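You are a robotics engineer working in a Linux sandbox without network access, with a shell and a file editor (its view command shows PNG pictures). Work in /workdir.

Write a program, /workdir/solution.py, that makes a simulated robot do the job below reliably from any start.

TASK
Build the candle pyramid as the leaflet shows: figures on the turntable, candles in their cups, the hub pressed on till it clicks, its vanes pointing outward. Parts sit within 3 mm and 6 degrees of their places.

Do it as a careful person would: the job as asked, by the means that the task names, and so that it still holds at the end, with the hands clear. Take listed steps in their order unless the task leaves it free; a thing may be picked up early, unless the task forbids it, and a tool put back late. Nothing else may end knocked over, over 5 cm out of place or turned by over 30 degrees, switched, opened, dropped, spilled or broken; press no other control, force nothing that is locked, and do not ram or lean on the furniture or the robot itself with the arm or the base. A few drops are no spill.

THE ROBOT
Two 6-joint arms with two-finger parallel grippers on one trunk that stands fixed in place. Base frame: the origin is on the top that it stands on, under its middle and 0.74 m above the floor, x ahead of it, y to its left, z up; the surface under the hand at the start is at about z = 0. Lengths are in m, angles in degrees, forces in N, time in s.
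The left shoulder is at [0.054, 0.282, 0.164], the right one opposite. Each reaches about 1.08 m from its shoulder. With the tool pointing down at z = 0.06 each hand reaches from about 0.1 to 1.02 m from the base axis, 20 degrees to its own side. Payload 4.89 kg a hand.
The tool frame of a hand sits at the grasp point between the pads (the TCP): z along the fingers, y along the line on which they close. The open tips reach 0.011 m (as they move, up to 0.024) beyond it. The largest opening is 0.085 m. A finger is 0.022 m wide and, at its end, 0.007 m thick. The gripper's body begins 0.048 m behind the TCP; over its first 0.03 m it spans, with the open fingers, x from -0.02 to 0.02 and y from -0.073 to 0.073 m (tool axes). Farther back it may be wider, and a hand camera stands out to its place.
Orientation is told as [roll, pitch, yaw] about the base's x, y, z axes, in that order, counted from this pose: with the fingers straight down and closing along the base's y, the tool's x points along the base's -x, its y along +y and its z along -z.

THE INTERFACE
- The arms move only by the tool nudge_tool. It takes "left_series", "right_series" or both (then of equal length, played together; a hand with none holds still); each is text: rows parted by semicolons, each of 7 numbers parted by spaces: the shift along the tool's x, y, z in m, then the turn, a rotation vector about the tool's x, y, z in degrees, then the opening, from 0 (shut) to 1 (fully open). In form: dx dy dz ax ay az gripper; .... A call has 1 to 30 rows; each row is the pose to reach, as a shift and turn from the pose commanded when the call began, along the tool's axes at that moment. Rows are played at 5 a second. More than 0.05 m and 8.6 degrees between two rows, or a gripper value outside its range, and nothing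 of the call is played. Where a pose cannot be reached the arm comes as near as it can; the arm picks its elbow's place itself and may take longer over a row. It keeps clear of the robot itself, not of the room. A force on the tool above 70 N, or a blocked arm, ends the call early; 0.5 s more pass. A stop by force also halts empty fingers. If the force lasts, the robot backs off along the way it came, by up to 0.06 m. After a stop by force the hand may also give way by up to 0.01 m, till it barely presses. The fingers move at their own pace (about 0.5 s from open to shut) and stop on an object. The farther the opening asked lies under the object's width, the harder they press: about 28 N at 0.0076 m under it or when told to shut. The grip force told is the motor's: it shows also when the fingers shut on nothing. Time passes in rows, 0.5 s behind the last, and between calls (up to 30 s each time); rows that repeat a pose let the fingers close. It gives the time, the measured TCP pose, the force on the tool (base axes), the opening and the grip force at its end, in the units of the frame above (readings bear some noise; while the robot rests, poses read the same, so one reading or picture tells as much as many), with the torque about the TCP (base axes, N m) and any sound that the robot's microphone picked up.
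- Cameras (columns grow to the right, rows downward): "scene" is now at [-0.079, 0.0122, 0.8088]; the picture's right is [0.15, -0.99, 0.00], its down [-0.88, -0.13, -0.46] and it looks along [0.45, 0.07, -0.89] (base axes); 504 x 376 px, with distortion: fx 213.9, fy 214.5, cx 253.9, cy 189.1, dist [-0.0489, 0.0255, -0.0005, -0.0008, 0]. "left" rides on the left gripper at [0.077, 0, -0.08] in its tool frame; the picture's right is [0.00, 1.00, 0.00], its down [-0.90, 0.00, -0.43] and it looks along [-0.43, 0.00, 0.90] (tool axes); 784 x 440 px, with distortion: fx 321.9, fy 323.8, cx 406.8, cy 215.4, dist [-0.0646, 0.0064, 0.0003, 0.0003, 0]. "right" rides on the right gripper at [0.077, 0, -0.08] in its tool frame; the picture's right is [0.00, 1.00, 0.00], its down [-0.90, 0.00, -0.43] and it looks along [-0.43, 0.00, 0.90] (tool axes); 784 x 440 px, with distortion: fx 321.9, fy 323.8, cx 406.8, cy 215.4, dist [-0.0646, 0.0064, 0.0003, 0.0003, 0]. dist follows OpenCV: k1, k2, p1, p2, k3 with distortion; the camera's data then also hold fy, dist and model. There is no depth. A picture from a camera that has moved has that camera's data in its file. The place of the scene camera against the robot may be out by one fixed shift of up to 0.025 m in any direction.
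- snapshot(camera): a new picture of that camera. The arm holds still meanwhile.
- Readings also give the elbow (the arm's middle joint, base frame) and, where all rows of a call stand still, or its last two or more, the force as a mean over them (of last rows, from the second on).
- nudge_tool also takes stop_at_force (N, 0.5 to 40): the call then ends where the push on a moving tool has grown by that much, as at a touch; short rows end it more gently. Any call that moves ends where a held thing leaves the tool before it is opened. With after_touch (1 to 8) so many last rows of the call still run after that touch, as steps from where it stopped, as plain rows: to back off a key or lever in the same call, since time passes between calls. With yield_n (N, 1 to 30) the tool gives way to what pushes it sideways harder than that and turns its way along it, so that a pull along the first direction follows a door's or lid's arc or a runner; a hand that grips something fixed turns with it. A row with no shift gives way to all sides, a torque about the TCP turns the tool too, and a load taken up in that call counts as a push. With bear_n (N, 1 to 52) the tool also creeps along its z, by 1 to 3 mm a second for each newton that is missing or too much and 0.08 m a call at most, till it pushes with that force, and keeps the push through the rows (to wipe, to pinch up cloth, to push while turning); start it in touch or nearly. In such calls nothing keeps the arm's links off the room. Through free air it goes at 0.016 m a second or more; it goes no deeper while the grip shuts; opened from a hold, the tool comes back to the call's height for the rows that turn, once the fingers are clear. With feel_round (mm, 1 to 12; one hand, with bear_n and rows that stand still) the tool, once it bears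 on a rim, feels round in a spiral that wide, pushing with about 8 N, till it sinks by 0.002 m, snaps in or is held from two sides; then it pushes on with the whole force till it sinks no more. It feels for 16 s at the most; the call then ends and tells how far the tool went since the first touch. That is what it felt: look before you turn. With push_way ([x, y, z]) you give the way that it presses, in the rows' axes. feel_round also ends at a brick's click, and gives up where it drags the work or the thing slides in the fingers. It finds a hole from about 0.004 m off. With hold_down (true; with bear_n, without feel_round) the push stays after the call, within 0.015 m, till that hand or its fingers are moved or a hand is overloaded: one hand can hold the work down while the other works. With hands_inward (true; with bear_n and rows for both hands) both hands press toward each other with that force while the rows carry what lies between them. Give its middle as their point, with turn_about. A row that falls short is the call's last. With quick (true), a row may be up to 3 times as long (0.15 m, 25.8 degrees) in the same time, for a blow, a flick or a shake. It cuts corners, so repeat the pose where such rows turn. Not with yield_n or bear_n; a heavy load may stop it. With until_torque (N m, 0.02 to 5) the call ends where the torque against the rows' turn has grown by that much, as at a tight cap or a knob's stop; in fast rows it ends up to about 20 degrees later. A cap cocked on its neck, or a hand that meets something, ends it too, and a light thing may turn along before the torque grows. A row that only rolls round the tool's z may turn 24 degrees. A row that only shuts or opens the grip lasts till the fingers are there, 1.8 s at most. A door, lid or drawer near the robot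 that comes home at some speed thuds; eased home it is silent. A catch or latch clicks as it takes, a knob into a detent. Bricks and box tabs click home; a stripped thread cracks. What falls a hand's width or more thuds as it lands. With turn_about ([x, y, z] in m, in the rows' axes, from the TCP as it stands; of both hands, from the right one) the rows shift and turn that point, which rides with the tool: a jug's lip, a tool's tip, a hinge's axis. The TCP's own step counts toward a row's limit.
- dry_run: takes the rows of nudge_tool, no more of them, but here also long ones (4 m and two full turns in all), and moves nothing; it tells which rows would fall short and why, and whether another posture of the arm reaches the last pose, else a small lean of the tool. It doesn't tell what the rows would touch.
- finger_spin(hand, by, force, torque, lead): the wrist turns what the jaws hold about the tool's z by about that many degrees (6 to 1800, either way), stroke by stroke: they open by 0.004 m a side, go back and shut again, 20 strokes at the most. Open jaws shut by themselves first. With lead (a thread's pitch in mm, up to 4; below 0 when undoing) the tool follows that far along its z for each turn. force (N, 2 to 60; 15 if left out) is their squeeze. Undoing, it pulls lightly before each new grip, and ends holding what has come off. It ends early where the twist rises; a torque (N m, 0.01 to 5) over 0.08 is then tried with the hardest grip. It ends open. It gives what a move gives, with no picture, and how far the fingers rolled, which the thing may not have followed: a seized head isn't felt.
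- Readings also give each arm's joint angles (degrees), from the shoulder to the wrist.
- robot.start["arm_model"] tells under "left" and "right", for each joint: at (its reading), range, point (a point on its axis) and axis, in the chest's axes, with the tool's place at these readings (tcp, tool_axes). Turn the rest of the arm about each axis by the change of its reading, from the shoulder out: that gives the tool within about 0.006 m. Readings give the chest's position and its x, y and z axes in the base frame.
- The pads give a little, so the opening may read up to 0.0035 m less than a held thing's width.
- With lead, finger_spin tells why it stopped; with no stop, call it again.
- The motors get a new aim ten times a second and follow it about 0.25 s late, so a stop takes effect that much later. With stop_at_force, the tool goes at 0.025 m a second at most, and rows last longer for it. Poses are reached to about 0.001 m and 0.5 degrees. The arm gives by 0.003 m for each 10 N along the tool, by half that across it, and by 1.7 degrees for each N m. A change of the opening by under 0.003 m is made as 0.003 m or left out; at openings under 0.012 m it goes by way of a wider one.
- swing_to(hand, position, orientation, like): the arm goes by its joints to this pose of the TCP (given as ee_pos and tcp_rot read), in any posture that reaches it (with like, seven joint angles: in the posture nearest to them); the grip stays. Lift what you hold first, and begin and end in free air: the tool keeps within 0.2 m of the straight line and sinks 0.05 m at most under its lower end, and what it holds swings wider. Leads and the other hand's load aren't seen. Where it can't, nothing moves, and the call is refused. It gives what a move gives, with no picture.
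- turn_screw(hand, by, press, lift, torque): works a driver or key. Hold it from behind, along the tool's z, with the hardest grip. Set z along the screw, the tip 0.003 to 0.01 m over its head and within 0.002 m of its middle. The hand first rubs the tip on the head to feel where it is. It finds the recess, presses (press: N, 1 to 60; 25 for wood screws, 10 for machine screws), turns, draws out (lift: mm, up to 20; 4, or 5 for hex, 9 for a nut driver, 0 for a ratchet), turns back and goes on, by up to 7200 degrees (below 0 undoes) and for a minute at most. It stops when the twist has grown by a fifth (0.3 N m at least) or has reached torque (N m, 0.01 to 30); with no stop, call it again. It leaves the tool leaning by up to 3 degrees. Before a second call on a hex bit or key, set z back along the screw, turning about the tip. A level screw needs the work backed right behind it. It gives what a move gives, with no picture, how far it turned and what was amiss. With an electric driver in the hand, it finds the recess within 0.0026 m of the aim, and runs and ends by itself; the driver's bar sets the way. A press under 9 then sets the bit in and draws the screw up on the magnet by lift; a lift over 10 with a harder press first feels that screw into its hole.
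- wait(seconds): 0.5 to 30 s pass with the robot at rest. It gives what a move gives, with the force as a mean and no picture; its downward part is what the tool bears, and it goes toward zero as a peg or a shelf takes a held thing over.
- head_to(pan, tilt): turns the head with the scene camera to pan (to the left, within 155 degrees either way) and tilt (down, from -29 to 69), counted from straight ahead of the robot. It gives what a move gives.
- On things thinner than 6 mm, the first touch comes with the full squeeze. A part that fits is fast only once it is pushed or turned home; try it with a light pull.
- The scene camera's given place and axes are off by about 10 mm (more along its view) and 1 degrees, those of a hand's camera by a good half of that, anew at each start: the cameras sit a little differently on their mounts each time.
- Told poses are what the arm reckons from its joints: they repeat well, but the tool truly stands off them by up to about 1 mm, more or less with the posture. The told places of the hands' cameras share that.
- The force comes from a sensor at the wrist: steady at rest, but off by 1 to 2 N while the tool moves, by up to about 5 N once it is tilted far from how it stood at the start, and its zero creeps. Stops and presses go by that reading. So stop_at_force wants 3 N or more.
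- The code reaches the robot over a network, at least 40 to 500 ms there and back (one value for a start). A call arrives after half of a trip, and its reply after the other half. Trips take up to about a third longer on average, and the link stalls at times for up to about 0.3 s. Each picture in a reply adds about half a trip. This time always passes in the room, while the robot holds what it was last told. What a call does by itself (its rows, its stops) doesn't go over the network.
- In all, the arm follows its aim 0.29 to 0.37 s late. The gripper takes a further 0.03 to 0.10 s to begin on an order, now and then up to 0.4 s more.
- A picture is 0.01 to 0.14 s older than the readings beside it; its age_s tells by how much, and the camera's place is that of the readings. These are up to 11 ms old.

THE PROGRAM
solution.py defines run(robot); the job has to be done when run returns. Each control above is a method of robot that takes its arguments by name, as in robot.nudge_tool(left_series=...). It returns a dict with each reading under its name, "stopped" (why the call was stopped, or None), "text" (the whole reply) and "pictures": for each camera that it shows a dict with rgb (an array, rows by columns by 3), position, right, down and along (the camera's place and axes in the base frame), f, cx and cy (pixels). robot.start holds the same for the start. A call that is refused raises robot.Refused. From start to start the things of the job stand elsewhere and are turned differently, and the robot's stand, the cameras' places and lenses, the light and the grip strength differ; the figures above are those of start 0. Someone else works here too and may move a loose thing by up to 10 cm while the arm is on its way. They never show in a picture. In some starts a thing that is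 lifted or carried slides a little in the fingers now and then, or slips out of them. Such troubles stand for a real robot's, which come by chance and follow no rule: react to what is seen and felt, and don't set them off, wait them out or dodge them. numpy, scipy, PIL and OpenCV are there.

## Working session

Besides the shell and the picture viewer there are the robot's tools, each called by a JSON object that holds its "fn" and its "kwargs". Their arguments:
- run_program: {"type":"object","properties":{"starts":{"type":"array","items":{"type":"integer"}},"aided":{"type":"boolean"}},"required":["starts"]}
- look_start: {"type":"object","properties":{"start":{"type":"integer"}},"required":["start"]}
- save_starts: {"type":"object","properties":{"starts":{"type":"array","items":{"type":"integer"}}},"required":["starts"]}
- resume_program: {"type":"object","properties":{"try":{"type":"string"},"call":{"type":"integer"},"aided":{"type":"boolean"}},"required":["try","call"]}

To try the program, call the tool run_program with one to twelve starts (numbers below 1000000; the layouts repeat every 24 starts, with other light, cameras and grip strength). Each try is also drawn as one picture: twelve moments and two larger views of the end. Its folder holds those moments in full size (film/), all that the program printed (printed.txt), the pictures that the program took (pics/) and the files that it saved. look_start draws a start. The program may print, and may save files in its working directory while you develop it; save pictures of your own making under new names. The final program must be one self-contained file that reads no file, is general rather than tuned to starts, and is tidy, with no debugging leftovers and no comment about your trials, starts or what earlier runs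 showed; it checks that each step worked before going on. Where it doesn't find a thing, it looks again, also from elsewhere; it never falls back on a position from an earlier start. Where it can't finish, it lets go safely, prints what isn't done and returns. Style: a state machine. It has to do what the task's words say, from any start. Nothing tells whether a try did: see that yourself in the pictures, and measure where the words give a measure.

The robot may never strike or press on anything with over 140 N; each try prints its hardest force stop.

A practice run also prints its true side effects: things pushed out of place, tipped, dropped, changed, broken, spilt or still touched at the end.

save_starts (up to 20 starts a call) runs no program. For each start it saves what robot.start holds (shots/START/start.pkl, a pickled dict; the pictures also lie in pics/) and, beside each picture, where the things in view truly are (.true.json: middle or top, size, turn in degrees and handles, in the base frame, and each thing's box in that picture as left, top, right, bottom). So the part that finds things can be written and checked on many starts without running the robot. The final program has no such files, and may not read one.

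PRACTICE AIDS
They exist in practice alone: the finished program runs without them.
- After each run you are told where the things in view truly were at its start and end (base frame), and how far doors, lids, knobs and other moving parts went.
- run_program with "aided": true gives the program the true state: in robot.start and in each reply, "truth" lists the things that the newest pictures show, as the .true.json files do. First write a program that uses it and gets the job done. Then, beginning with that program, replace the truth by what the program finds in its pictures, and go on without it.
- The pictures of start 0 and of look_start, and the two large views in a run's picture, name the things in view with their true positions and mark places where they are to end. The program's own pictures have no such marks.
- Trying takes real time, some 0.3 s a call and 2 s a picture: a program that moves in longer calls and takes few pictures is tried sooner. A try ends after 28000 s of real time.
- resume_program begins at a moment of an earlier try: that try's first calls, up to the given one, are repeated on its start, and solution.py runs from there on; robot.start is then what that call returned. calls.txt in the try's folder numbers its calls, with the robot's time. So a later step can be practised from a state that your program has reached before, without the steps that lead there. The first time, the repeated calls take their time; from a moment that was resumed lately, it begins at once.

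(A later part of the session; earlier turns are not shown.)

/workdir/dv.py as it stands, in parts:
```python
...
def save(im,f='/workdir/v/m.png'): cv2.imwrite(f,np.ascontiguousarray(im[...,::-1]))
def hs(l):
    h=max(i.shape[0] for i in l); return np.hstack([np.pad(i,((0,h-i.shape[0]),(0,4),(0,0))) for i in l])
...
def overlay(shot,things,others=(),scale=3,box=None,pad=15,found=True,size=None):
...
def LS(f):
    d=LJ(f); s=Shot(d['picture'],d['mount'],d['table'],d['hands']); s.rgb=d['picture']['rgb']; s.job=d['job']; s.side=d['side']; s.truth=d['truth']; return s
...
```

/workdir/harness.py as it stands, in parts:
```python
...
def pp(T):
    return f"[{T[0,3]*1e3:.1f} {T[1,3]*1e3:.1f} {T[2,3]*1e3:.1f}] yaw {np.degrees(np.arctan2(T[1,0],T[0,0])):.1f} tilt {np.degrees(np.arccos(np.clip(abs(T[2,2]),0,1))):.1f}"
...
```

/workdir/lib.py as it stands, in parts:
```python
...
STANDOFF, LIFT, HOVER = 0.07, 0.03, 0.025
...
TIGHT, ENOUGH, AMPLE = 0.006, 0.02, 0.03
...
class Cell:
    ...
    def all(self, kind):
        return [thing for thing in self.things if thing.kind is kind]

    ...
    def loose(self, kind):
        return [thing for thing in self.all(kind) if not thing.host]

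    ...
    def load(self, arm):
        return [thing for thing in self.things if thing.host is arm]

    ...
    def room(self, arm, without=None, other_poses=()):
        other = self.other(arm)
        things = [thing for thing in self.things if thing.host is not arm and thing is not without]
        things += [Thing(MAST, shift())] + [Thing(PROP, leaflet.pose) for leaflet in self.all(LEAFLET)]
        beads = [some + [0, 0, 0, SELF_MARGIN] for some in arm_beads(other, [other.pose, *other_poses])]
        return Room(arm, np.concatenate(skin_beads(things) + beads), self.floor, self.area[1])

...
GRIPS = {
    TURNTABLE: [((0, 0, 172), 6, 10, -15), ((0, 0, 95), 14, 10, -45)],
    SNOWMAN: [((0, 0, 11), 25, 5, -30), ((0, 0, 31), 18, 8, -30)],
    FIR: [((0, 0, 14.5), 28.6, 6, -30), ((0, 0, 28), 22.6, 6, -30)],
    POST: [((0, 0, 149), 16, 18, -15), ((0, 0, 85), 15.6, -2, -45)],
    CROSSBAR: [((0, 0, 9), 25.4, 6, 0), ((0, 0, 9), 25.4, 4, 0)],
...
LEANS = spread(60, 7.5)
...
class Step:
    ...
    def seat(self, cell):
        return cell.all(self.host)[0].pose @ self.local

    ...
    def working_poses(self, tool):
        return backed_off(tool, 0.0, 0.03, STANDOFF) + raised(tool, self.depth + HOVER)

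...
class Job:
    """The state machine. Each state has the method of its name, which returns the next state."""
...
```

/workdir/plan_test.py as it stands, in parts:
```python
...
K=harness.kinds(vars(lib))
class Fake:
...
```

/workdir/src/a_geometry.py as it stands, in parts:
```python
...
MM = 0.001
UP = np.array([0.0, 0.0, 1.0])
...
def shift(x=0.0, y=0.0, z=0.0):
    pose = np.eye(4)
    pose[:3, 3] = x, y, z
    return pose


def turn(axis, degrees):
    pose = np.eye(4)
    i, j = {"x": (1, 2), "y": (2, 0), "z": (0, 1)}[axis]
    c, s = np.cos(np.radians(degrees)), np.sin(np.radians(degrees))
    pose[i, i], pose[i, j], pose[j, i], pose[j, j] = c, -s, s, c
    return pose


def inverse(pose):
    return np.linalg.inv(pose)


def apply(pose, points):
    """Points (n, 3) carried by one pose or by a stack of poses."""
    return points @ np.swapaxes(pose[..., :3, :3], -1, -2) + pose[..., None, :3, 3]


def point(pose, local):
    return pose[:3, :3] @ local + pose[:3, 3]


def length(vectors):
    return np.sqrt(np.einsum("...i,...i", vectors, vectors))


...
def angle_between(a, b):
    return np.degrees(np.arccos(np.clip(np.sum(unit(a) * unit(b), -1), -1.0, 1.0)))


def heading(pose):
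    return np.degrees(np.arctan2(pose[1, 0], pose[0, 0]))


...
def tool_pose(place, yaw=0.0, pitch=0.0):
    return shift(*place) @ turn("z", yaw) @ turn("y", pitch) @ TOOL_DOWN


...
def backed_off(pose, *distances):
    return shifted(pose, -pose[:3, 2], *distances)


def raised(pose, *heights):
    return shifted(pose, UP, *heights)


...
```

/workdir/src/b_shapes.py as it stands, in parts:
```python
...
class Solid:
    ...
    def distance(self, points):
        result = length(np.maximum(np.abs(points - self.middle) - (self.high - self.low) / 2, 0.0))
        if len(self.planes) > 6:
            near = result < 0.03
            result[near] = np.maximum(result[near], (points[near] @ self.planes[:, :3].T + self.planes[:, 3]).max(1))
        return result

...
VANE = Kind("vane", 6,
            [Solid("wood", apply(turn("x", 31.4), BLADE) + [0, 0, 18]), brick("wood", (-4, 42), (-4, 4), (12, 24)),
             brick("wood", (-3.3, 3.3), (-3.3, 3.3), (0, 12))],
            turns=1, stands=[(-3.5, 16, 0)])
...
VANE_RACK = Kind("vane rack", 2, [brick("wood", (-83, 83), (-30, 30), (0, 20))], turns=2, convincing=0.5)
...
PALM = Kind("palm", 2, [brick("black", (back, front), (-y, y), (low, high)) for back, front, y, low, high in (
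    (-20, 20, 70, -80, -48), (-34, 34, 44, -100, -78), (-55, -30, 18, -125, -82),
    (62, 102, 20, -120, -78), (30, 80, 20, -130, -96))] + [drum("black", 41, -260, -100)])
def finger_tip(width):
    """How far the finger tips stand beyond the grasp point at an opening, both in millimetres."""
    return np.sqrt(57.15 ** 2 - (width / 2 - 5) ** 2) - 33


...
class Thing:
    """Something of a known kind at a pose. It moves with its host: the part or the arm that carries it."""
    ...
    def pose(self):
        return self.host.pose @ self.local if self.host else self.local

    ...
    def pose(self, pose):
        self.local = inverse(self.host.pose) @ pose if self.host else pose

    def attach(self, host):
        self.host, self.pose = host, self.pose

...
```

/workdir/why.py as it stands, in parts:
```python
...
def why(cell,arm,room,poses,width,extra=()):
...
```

```bash
cd /workdir && export OMP_NUM_THREADS=1 && cat > t9.py <<'E'
from plan_test import *
import why
def world(st,upto):
    W,area=pickle.load(open(f'v/world{st}.pkl','rb'))
    job=Job(Fake(st)); c=job.cell; c.things=[Thing(K[n],p) for n,p in W]; c.area=area; c.floor=0
    for a in c.arms: a.aim=a.pose=tool_pose(np.array([0.48,-0.24,0.58])*a.linkage.mirror)
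    for step in job.steps[:upto]:
        p=step.part=c.loose(step.kind)[0]; p.attach(c.all(step.host)[0]); p.pose=step.seat(c)
    return job,c
if __name__=='__main__':
  for st in map(int,sys.argv[1:]):
    job,c=world(st,11); print(st)
    def row(f):
        o=[]
        for arm in c.arms:
          for back in (0,1):
            R=[]
            for gi,(at,width,depth,_) in enumerate(GRIPS[VANE]):
              for lean in LEANS:
                tool=tool_pose(np.array(at)*MM,180*back,lean)@shift(z=(depth-finger_tip(width))*MM)
                if min(s.distance(apply(inverse(tool),VANE.skin)).min() for s in PALM.solids)<TIGHT: continue
                R.append((*f(arm,tool),lean))
            ok=sorted({r[2] for r in R if r[0]>=TIGHT}); b=max(R)
            o.append(f"{arm.side[0]}{back} {max(b[0]*1e3,-99):.0f} {b[1]} {f'{ok[0]:.0f}..{ok[-1]:.0f}' if ok else ''}")
        return ' | '.join(f'{x:32s}' for x in o)
    for p in c.loose(VANE):
        rooms={a:c.room(a,without=p) for a in c.arms}
        for r in rooms.values(): r.without=p
        print('  ',f'{pp(p.pose)[:24]:24s}',row(lambda arm,t:why.why(c,arm,rooms[arm],backed_off(p.pose@t,0,.03,STANDOFF)+raised(p.pose@t,LIFT),.018)))
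    rooms={a:c.room(a) for a in c.arms}
    for s in job.steps[11:]:
        print('   seat',f'{heading(s.seat(c)):19.0f}',row(lambda arm,t:why.why(c,arm,rooms[arm],s.working_poses(s.seat(c)@t),.016)))
E
python t9.py 7 18 > v/o2.txt & python t9.py 4 5; wait; cat v/o2.txt
```

```text
4
   [110.9 -317.6 17.2] yaw  r0 23 links0/vane 30..52         | r1 -28 hand~shoulder             | l0 -18 wr1-things                | l1 -9 palm3/robot               
   [369.6 -249.5 17.9] yaw  r0 30 links -45..22              | r1 21 palm2/crossba 30..45       | l0 30 links -22..8               | l1 30 links -8..22              
   [91.8 -258.6 17.5] yaw 1 r0 18 hand~shoulder 22..22       | r1 7 hand~shoulder 8..8          | l0 -30 wr1-things                | l1 -18 palm3/robot              
   [72.5 -199.7 17.4] yaw 1 r0 30 links -15..15              | r1 30 links -15..15              | l0 -14 palm0/robot               | l1 8 palm0/robot -15..-15       
   [368.6 -311.3 17.8] yaw  r0 26 pads0/vane ra -38..22      | r1 -99 reach5                    | l0 26 pads0/vane ra -30..8       | l1 26 pads0/vane ra -8..30      
   [367.8 -373.7 17.8] yaw  r0 18 pads0/vane ra -30..22      | r1 18 pads0/vane ra 15..30       | l0 18 pads0/vane ra -45..0       | l1 18 pads0/vane ra 0..45       
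   seat                  97 r0 30 links -60..60              | r1 30 links -60..60              | l0 24 pads0/hub -60..60          | l1 24 pads0/hub -60..60         
   seat                 -83 r0 30 links -60..60              | r1 30 links -60..60              | l0 30 links -60..30              | l1 30 links -30..60             
   seat                 157 r0 30 links -60..52              | r1 30 links -52..60              | l0 29 pads0/hub -52..60          | l1 29 pads0/hub -60..60         
   seat                 -23 r0 30 links -60..60              | r1 30 links -60..60              | l0 30 pads0/hub -60..52          | l1 30 pads0/hub -52..60         
   seat                -143 r0 -99 reach5                    | r1 30 links -52..60              | l0 30 links -60..22              | l1 30 links -22..60             
   seat                  37 r0 30 links -60..60              | r1 -99 reach5                    | l0 30 links -38..60              | l1 30 links -60..38             
5
   [460.7 -190.8 17.4] yaw  r0 27 links0/vane -45..-8        | r1 27 links0/vane 8..45          | l0 27 links0/leaflet -38..-8     | l1 27 links0/leaflet 8..38      
   [239.0 -285.9 16.9] yaw  r0 22 pads0/vane ra -15..52      | r1 -99 reach5                    | l0 22 pads0/vane ra -22..38      | l1 22 pads0/vane ra -30..22     
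   [446.5 -250.8 16.9] yaw  r0 28 pads0/vane ra -52..22      | r1 28 pads0/vane ra -22..52      | l0 28 pads0/vane ra -38..0       | l1 28 pads0/vane ra 0..38       
   [239.1 -347.0 17.4] yaw  r0 28 pads0/vane ra -8..45       | r1 15 wrist~foot 15..15          | l0 29 pads0/vane ra -22..30      | l1 29 pads0/vane ra -30..22     
   [432.4 -311.6 17.1] yaw  r0 23 pads0/vane ra -52..22      | r1 23 pads0/vane ra 0..52        | l0 23 pads0/vane ra -45..0       | l1 23 pads0/vane ra 0..45       
   [239.0 -223.6 16.8] yaw  r0 8 palm0/candle -8..8          | r1 8 palm0/candle -8..8          | l0 8 palm0/candle -8..8          | l1 8 palm0/candle -8..8         
   seat                  88 r0 30 links -60..60              | r1 30 links -60..60              | l0 24 pads0/hub -60..0           | l1 24 pads0/hub 0..60           
   seat                 -92 r0 30 links -60..38              | r1 30 links -38..60              | l0 30 links -15..22              | l1 30 links -22..15             
   seat                 148 r0 30 links -60..38              | r1 30 links -38..60              | l0 24 pads0/hub -52..8           | l1 24 pads0/hub -8..60          
   seat                 -32 r0 30 links -52..60              | r1 30 links -60..52              | l0 30 links -60..60              | l1 30 links -38..60             
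   seat                -152 r0 30 links -22..60              | r1 30 links -60..60              | l0 30 pads0/hub -60..8           | l1 30 pads0/hub -8..60          
   seat                  28 r0 30 links -60..60              | r1 30 links -15..60              | l0 30 links -30..60              | l1 30 links -60..30             
7
   [246.0 -137.0 17.1] yaw  r0 30 links -60..15              | r1 30 links -15..60              | l0 18 pads0/vane ra -38..15      | l1 18 pads0/vane ra -15..38     
   [494.5 -119.0 17.0] yaw  r0 29 pads0/vane ra -60..8       | r1 29 pads0/vane ra -8..60       | l0 26 links0/vane -30..-8        | l1 26 links0/vane 8..30         
   [494.4 -56.9 17.2] yaw - r0 5 links0/leaflet              | r1 5 links0/leaflet              | l0 0 palm0/leaflet               | l1 0 palm0/leaflet              
   [245.5 -199.7 17.3] yaw  r0 30 links -38..52              | r1 30 links -38..38              | l0 30 links -30..38              | l1 30 links -38..38             
   [494.3 -181.3 17.4] yaw  r0 28 pads0/vane ra -60..8       | r1 28 pads0/vane ra -8..60       | l0 25 wr1-things -38..-15        | l1 25 wr1-things 15..38         
   [245.5 -261.1 17.5] yaw  r0 30 links -22..52              | r1 27 links0/vane 15..22         | l0 30 links -22..45              | l1 30 links -38..30             
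   seat                  -3 r0 30 links -60..60              | r1 30 links -52..60              | l0 30 links -60..60              | l1 30 links -52..60             
   seat                 177 r0 30 links -60..52              | r1 30 links -52..60              | l0 30 links -60..60              | l1 30 links -60..60             
   seat                  57 r0 29 pads0/hub -60..15          | r1 29 pads0/hub -8..60           | l0 30 links -60..60              | l1 30 links -60..60             
   seat                -123 r0 30 links -15..60              | r1 30 links -60..60              | l0 30 links -60..52              | l1 30 links -52..60             
   seat                 117 r0 30 links -60..45              | r1 30 links -45..60              | l0 30 links -52..52              | l1 30 links -52..60             
   seat                 -63 r0 30 links -60..60              | r1 30 links -60..60              | l0 30 links -60..60              | l1 30 links -45..60             
18
   [236.1 -264.8 16.7] yaw  r0 27 pads0/vane ra -22..52      | r1 20 wrist~foot 22..22          | l0 27 pads0/vane ra -22..45      | l1 27 pads0/vane ra -38..30     
   [492.5 -188.1 17.1] yaw  r0 30 links -60..8               | r1 30 links -8..60               | l0 30 links -38..0               | l1 30 links 0..38               
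   [493.4 -250.2 16.7] yaw  r0 27 pads0/vane ra -60..8       | r1 -99 reach5                    | l0 27 pads0/vane ra -45..0       | l1 27 pads0/vane ra 0..45       
   [236.7 -326.2 17.1] yaw  r0 30 links -8..52               | r1 -99 reach5                    | l0 30 links -22..38              | l1 30 links -38..22             
   [235.5 -202.5 16.6] yaw  r0 4 pads0/vane ra               | r1 4 pads0/vane ra               | l0 4 pads0/vane ra               | l1 4 pads0/vane ra              
   [493.4 -312.2 17.3] yaw  r0 28 links0/vane -52..8         | r1 -99 reach5                    | l0 28 links0/vane -60..0         | l1 28 links0/vane 0..60         
   seat                  93 r0 30 links -60..60              | r1 30 links -60..60              | l0 19 pads0/hub -60..0           | l1 19 pads0/hub 0..60           
   seat                 -87 r0 30 links -60..60              | r1 30 links -60..60              | l0 30 links -15..52              | l1 30 links -52..15             
   seat                 153 r0 30 links -60..45              | r1 30 links -45..60              | l0 21 elbow-wall -52..0          | l1 21 elbow-wall 0..60          
   seat                 -27 r0 30 links -60..60              | r1 30 links -60..60              | l0 30 links -60..60              | l1 30 links -45..60             
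   seat                -147 r0 30 links -8..60               | r1 30 links -60..60              | l0 30 links -60..22              | l1 30 links -22..60             
   seat                  33 r0 30 links -60..60              | r1 24 pads0/hub 0..60            | l0 30 links -38..60              | l1 30 links -60..38             
```

```bash
cd /workdir && export OMP_NUM_THREADS=1 && python - <<'E'
from dv import *
for L in range(24):
    W,A=pickle.load(open(f'v/world{L}.pkl','rb'))
    print(L,' '.join(f"{p[2,3]*1e3:.1f}/{angle_between(p[:3,2],UP):.1f}" for n,p in W if n=='vane'),'|',' '.join(f"{p[2,3]*1e3:.1f}/{angle_between(p[:3,2],UP):.1f}" for n,p in W if 'rack' in n))
E
python top.py 0 1 6 8 11 12 13 16 17 18 19 22
```

```text
0 17.0/16.6 17.2/16.5 16.8/16.3 17.6/16.5 17.0/16.5 17.3/16.0 | -0.3/0.1 1.1/1.0 0.2/1.5
1 16.6/16.4 16.9/16.4 16.8/16.2 17.3/16.8 16.4/16.0 17.0/16.1 | -0.1/0.4 1.5/2.0 0.9/2.1
2 17.6/15.6 17.5/15.4 17.3/15.4 17.9/16.6 17.4/16.5 17.6/16.6 | 0.5/0.5 2.1/2.1 0.5/0.2
3 18.0/16.7 17.5/16.2 17.7/16.4 17.5/15.8 17.9/16.8 17.3/15.8 | 0.9/0.2 1.6/1.9 2.2/1.8
4 17.2/15.5 17.9/16.3 17.5/15.6 17.4/15.5 17.8/16.1 17.8/16.3 | 1.0/0.2 1.9/1.6
5 17.4/16.4 16.9/16.0 16.9/16.0 17.4/16.0 17.1/16.6 16.8/15.8 | 0.4/0.3 0.5/1.4 0.4/2.1
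6 17.7/16.7 17.3/16.2 17.8/16.4 16.8/16.1 17.2/16.0 17.2/15.8 | 0.5/0.3 0.9/1.8 1.5/1.9
7 17.1/16.0 17.0/16.4 17.2/16.4 17.3/16.2 17.4/16.9 17.5/16.0 | -0.5/1.1 -0.3/0.2 -0.9/2.2
8 17.3/16.8 16.7/16.0 17.5/16.4 17.1/16.1 17.6/16.6 17.4/16.1 | 0.4/0.8 1.5/1.9 1.7/1.8
9 17.6/15.7 17.4/15.3 18.0/16.3 17.5/16.1 17.8/15.9 17.7/16.3 | 0.5/0.9 2.5/2.2 -0.4/0.9
10 17.3/16.0 17.7/16.1 17.6/16.2 17.5/15.7 18.0/16.5 17.3/16.0 | 0.5/0.7 1.3/2.1 0.4/1.1
11 17.0/16.7 16.5/15.9 17.1/16.8 17.1/16.4 17.4/17.1 17.3/16.2 | 0.0/0.0 1.3/1.7 1.1/1.6
12 17.5/16.0 17.9/16.6 17.7/16.2 17.8/15.8 17.9/16.5 17.1/15.8 | -0.4/0.4 1.7/1.8 -0.2/3.1
13 17.7/15.7 17.4/15.5 17.4/16.1 17.6/16.3 17.7/15.6 17.8/16.2 | 0.2/0.3 2.1/1.3 2.1/1.6
14 17.7/16.8 17.0/16.2 17.1/16.9 16.9/16.4 17.4/16.1 16.8/16.0 | -0.4/3.5 0.6/0.6 0.1/1.6
15 16.4/16.3 16.7/16.5 16.9/16.4 17.2/16.7 17.3/16.0 16.8/16.3 | -0.8/3.1 0.8/2.0 -0.9/0.5
16 17.6/16.0 17.4/16.0 17.4/16.0 17.2/15.7 17.2/15.7 17.8/16.3 | 0.6/0.3 1.6/1.9 0.7/2.2
17 17.2/16.5 17.4/16.4 17.4/16.6 16.9/15.7 16.9/15.7 17.8/16.4 | 0.0/0.2 0.9/1.7 0.1/0.2
18 16.7/16.1 17.1/16.6 16.7/16.3 17.1/16.0 16.6/16.1 17.3/16.4 | 0.2/0.4 -0.1/0.2 -0.0/1.7
19 17.4/16.5 16.8/16.0 16.9/16.5 17.2/16.9 17.5/16.1 17.2/16.9 | -0.0/0.2 1.0/1.8 1.7/1.8
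20 17.6/16.0 17.8/16.5 17.3/15.8 17.5/16.1 18.0/16.6 17.4/15.7 | 0.7/1.9 1.9/1.7 -0.6/2.5
21 17.2/16.3 16.8/15.7 17.0/16.3 17.4/16.6 17.3/16.1 17.4/16.6 | 0.4/0.0 1.5/1.9 1.4/1.9
22 17.5/16.1 17.3/16.6 17.5/15.8 16.8/15.7 17.3/16.5 17.4/16.9 | -0.4/0.3 1.8/1.9 1.7/1.7
23 17.6/15.8 17.5/15.6 17.6/15.7 17.4/15.2 17.9/16.2 17.4/15.5 | 1.3/0.1 1.7/1.0 2.5/1.8
```

View /workdir/v/m.png

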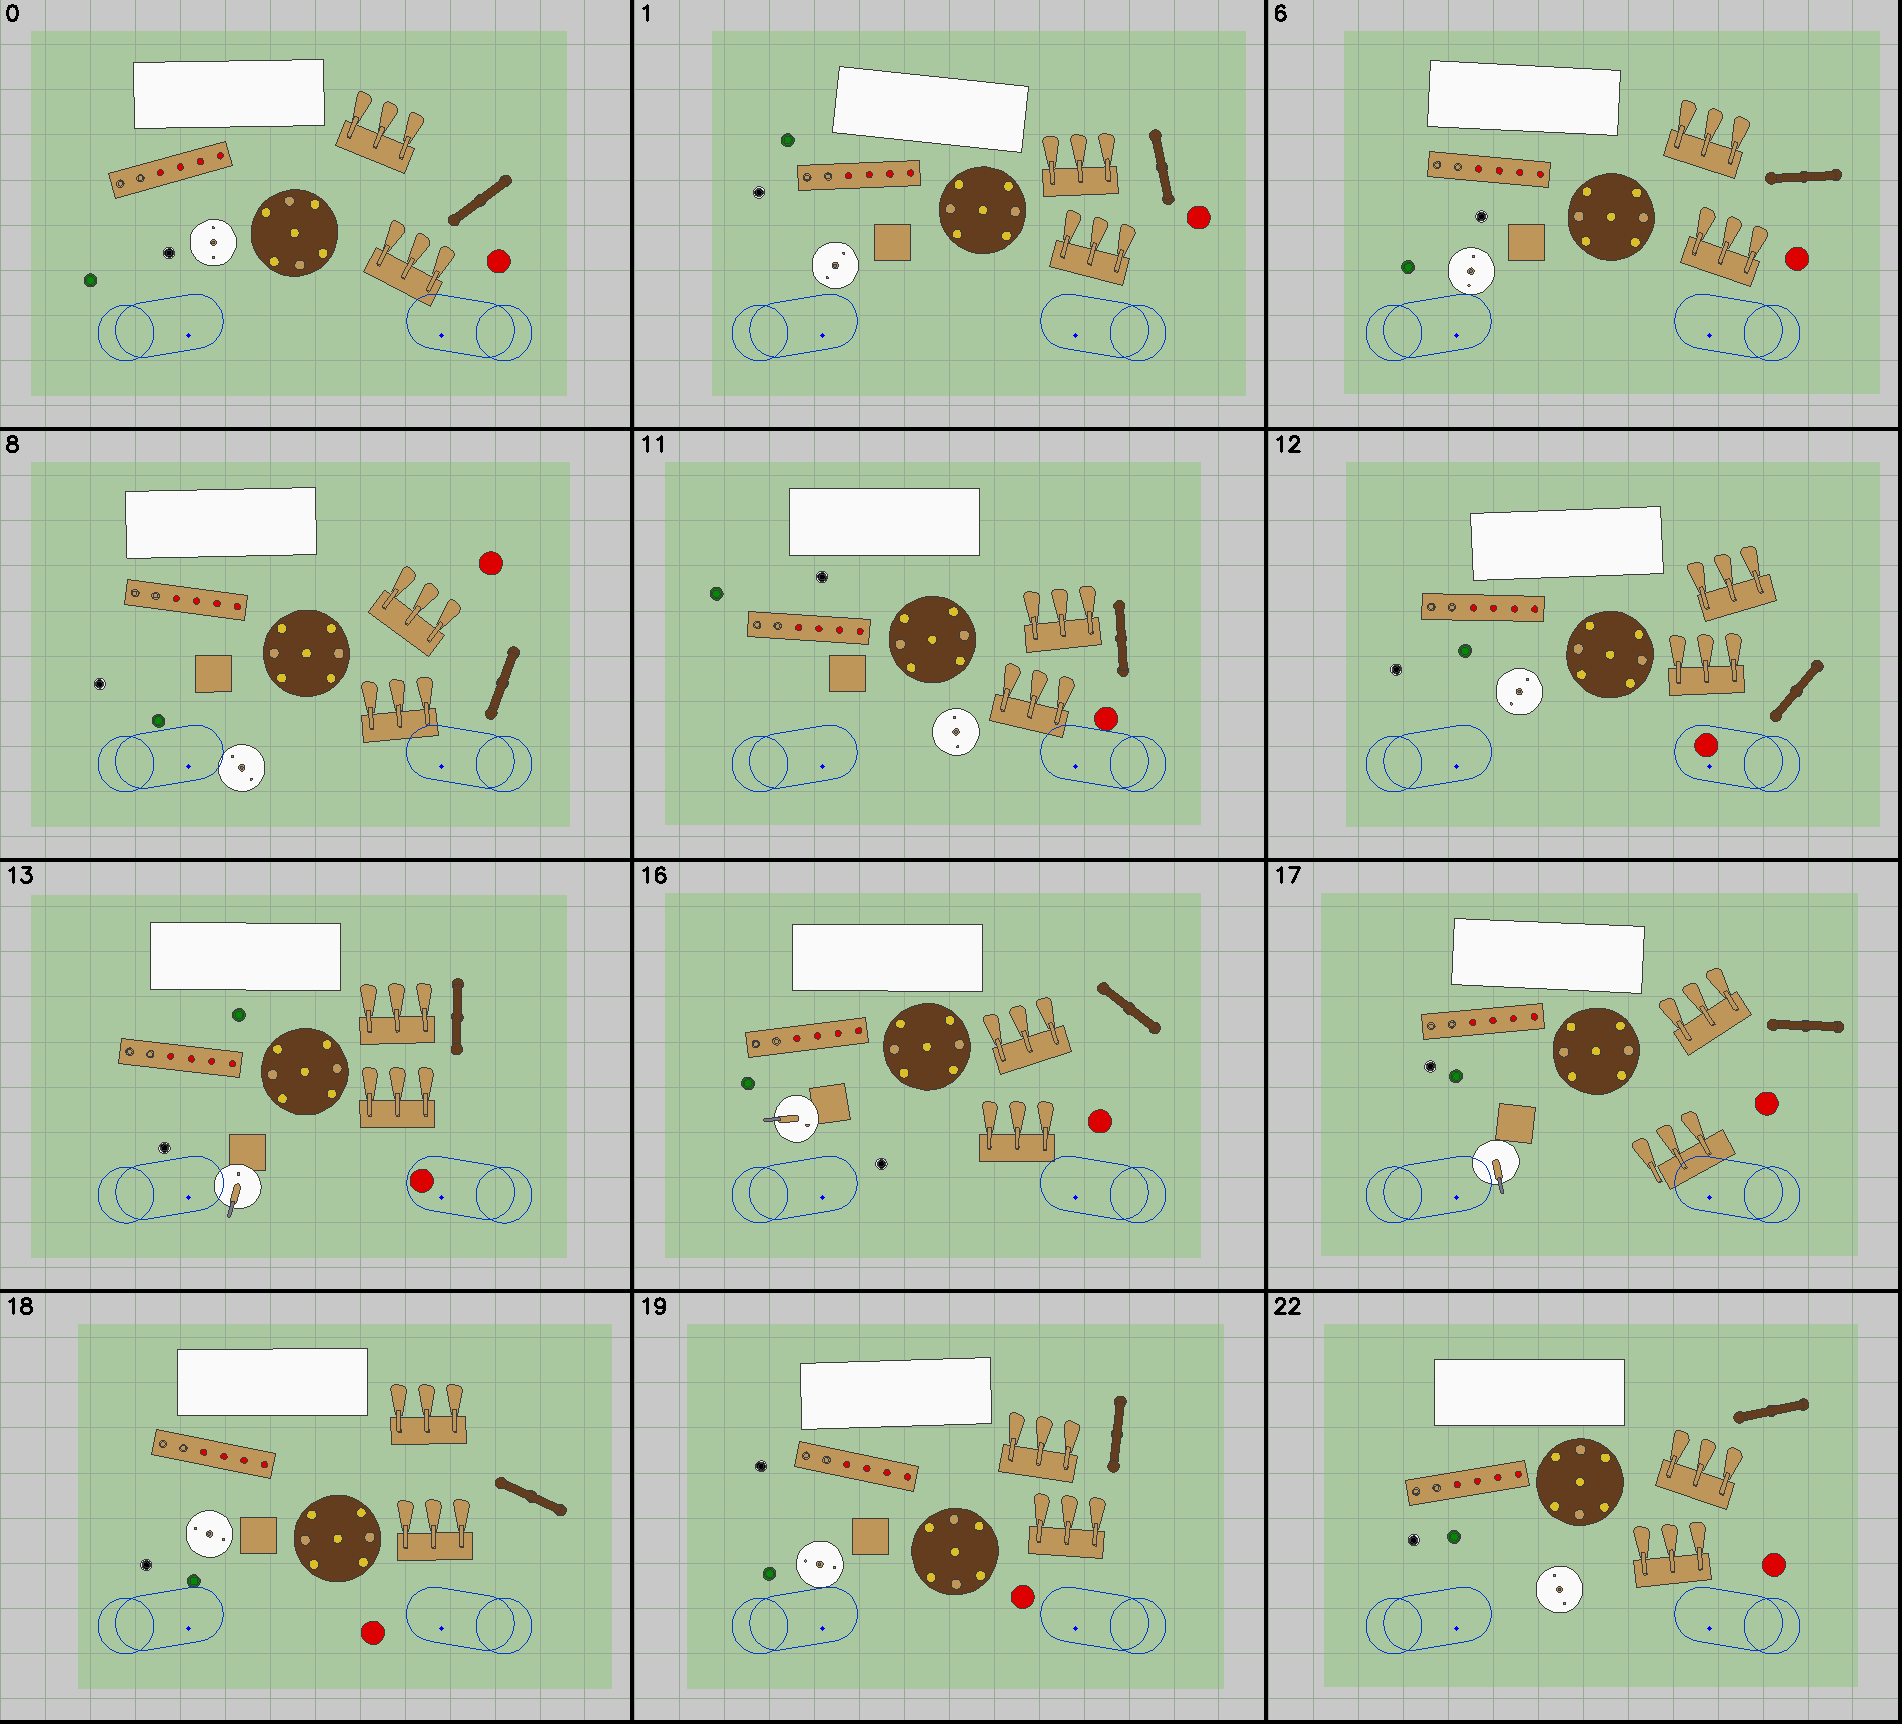

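```bash
cd /workdir && export OMP_NUM_THREADS=1 && python - <<'E'
from dv import *
for L in (18,0,1,5,13):
    W,A=pickle.load(open(f'v/world{L}.pkl','rb'))
    R=[p for n,p in W if n=='vane rack']
    for n,p in W:
        if n=='vane' and L==18: print(pp(p),Rotation.from_matrix(p[:3,:3]).as_euler('xyz',degrees=True))
    for r in R:
        V=[p for n,p in W if n=='vane' and length(p[:3,3]-r[:3,3])<.08]
        print(L,pp(r),[np.round(1e3*point(inverse(shift(*p[:2,3])@turn('z',heading(p))),r[:3,3])[:2]) for p in V])
    r=dict(W)['long rack']; print([np.round(1e3*point(inverse(r),p[:3,3])) for n,p in W if n in('post','candle')])
fs=sorted(glob.glob('runs/019_start13/job_*_GRIP.pkl')); print(fs)
I=[]
for f in fs[-3:]:
    n=int(f.split('_')[-2]); 
    s=LS(f'runs/019_start13/shot_{n+1:04d}.pkl'); c=s.job.cell; I.append(overlay(s,c.all(VANE_RACK),c.things,scale=1.2,box=[150,0,650,440]))
save(hs(I))
E
```

```text
[236.1 -264.8 16.7] yaw 0.2 tilt 16.1 [-4.2941 15.5807  0.1537]
[492.5 -188.1 17.1] yaw 0.3 tilt 16.6 [-4.6398 15.9745  0.2558]
[493.4 -250.2 16.7] yaw 0.3 tilt 16.3 [-4.35   15.6889  0.3131]
[236.7 -326.2 17.1] yaw -0.1 tilt 16.0 [-3.1304 15.689  -0.135 ]
[235.5 -202.5 16.6] yaw 0.0 tilt 16.1 [-4.1526 15.5302  0.0202]
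[493.4 -312.2 17.3] yaw 0.4 tilt 16.4 [-4.97   15.6277  0.3835]
18 [493.9 -252.2 -0.1] yaw 90.8 tilt 0.2 [array([  1., -64.]), array([ 0., -2.]), array([ 1., 60.])]
18 [236.5 -267.2 -0.0] yaw 90.4 tilt 1.7 [array([ 0., -2.]), array([-0., 59.]), array([  1., -65.])]
[array([-69.,   0.,   7.]), array([22.,  0.,  7.]), array([-115.,    0.,    7.]), array([-23.,   0.,   7.]), array([68.,  0.,  8.]), array([115.,  -0.,   8.])]
0 [473.7 -133.3 1.1] yaw 68.3 tilt 1.0 [array([  0., -61.]), array([-0., 63.]), array([-0.,  1.])]
0 [184.8 -196.7 0.2] yaw 62.5 tilt 1.5 [array([1., 1.]), array([  1., -61.]), array([ 0., 62.])]
[array([23., -0.,  7.]), array([-23.,  -0.,   7.]), array([-69.,   0.,   7.]), array([-115.,    0.,    7.]), array([115.,   0.,   8.]), array([69.,  0.,  8.])]
1 [397.2 -291.5 1.5] yaw 92.4 tilt 2.0 [array([0., 2.]), array([  1., -61.]), array([-0., 64.])]
1 [216.0 -312.4 0.9] yaw 75.8 tilt 2.1 [array([1., 1.]), array([  2., -61.]), array([-0., 63.])]
[array([-115.,   -0.,    7.]), array([-69.,  -0.,   7.]), array([-23.,  -0.,   7.]), array([23., -0.,  7.]), array([115.,   0.,   8.]), array([68.,  0.,  8.])]
5 [446.9 -250.9 0.5] yaw 76.0 tilt 1.4 [array([  1., -62.]), array([0., 0.]), array([-0., 62.])]
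5 [240.5 -287.9 0.4] yaw 90.0 tilt 2.1 [array([ 1., -2.]), array([ 0., 59.]), array([  2., -64.])]
[array([23.,  0.,  7.]), array([-23.,   0.,   7.]), array([-115.,   -1.,    7.]), array([-69.,  -1.,   7.]), array([114.,   0.,   7.]), array([69.,  0.,  8.])]
13 [425.7 -182.7 2.1] yaw 91.4 tilt 1.3 [array([0., 2.]), array([  1., -60.]), array([ 1., 63.])]
13 [239.9 -183.3 2.1] yaw 90.5 tilt 1.6 [array([1., 2.]), array([  2., -61.]), array([ 1., 63.])]
[array([-24.,   0.,   7.]), array([22.,  0.,  7.]), array([-115.,    0.,    7.]), array([-69.,   0.,   7.]), array([115.,  -0.,   8.]), array([68., -0.,  8.])]
['runs/019_start13/job_0469_GRIP.pkl', 'runs/019_start13/job_0499_GRIP.pkl', 'runs/019_start13/job_0529_GRIP.pkl', 'runs/019_start13/job_0558_GRIP.pkl', 'runs/019_start13/job_0587_GRIP.pkl']
```

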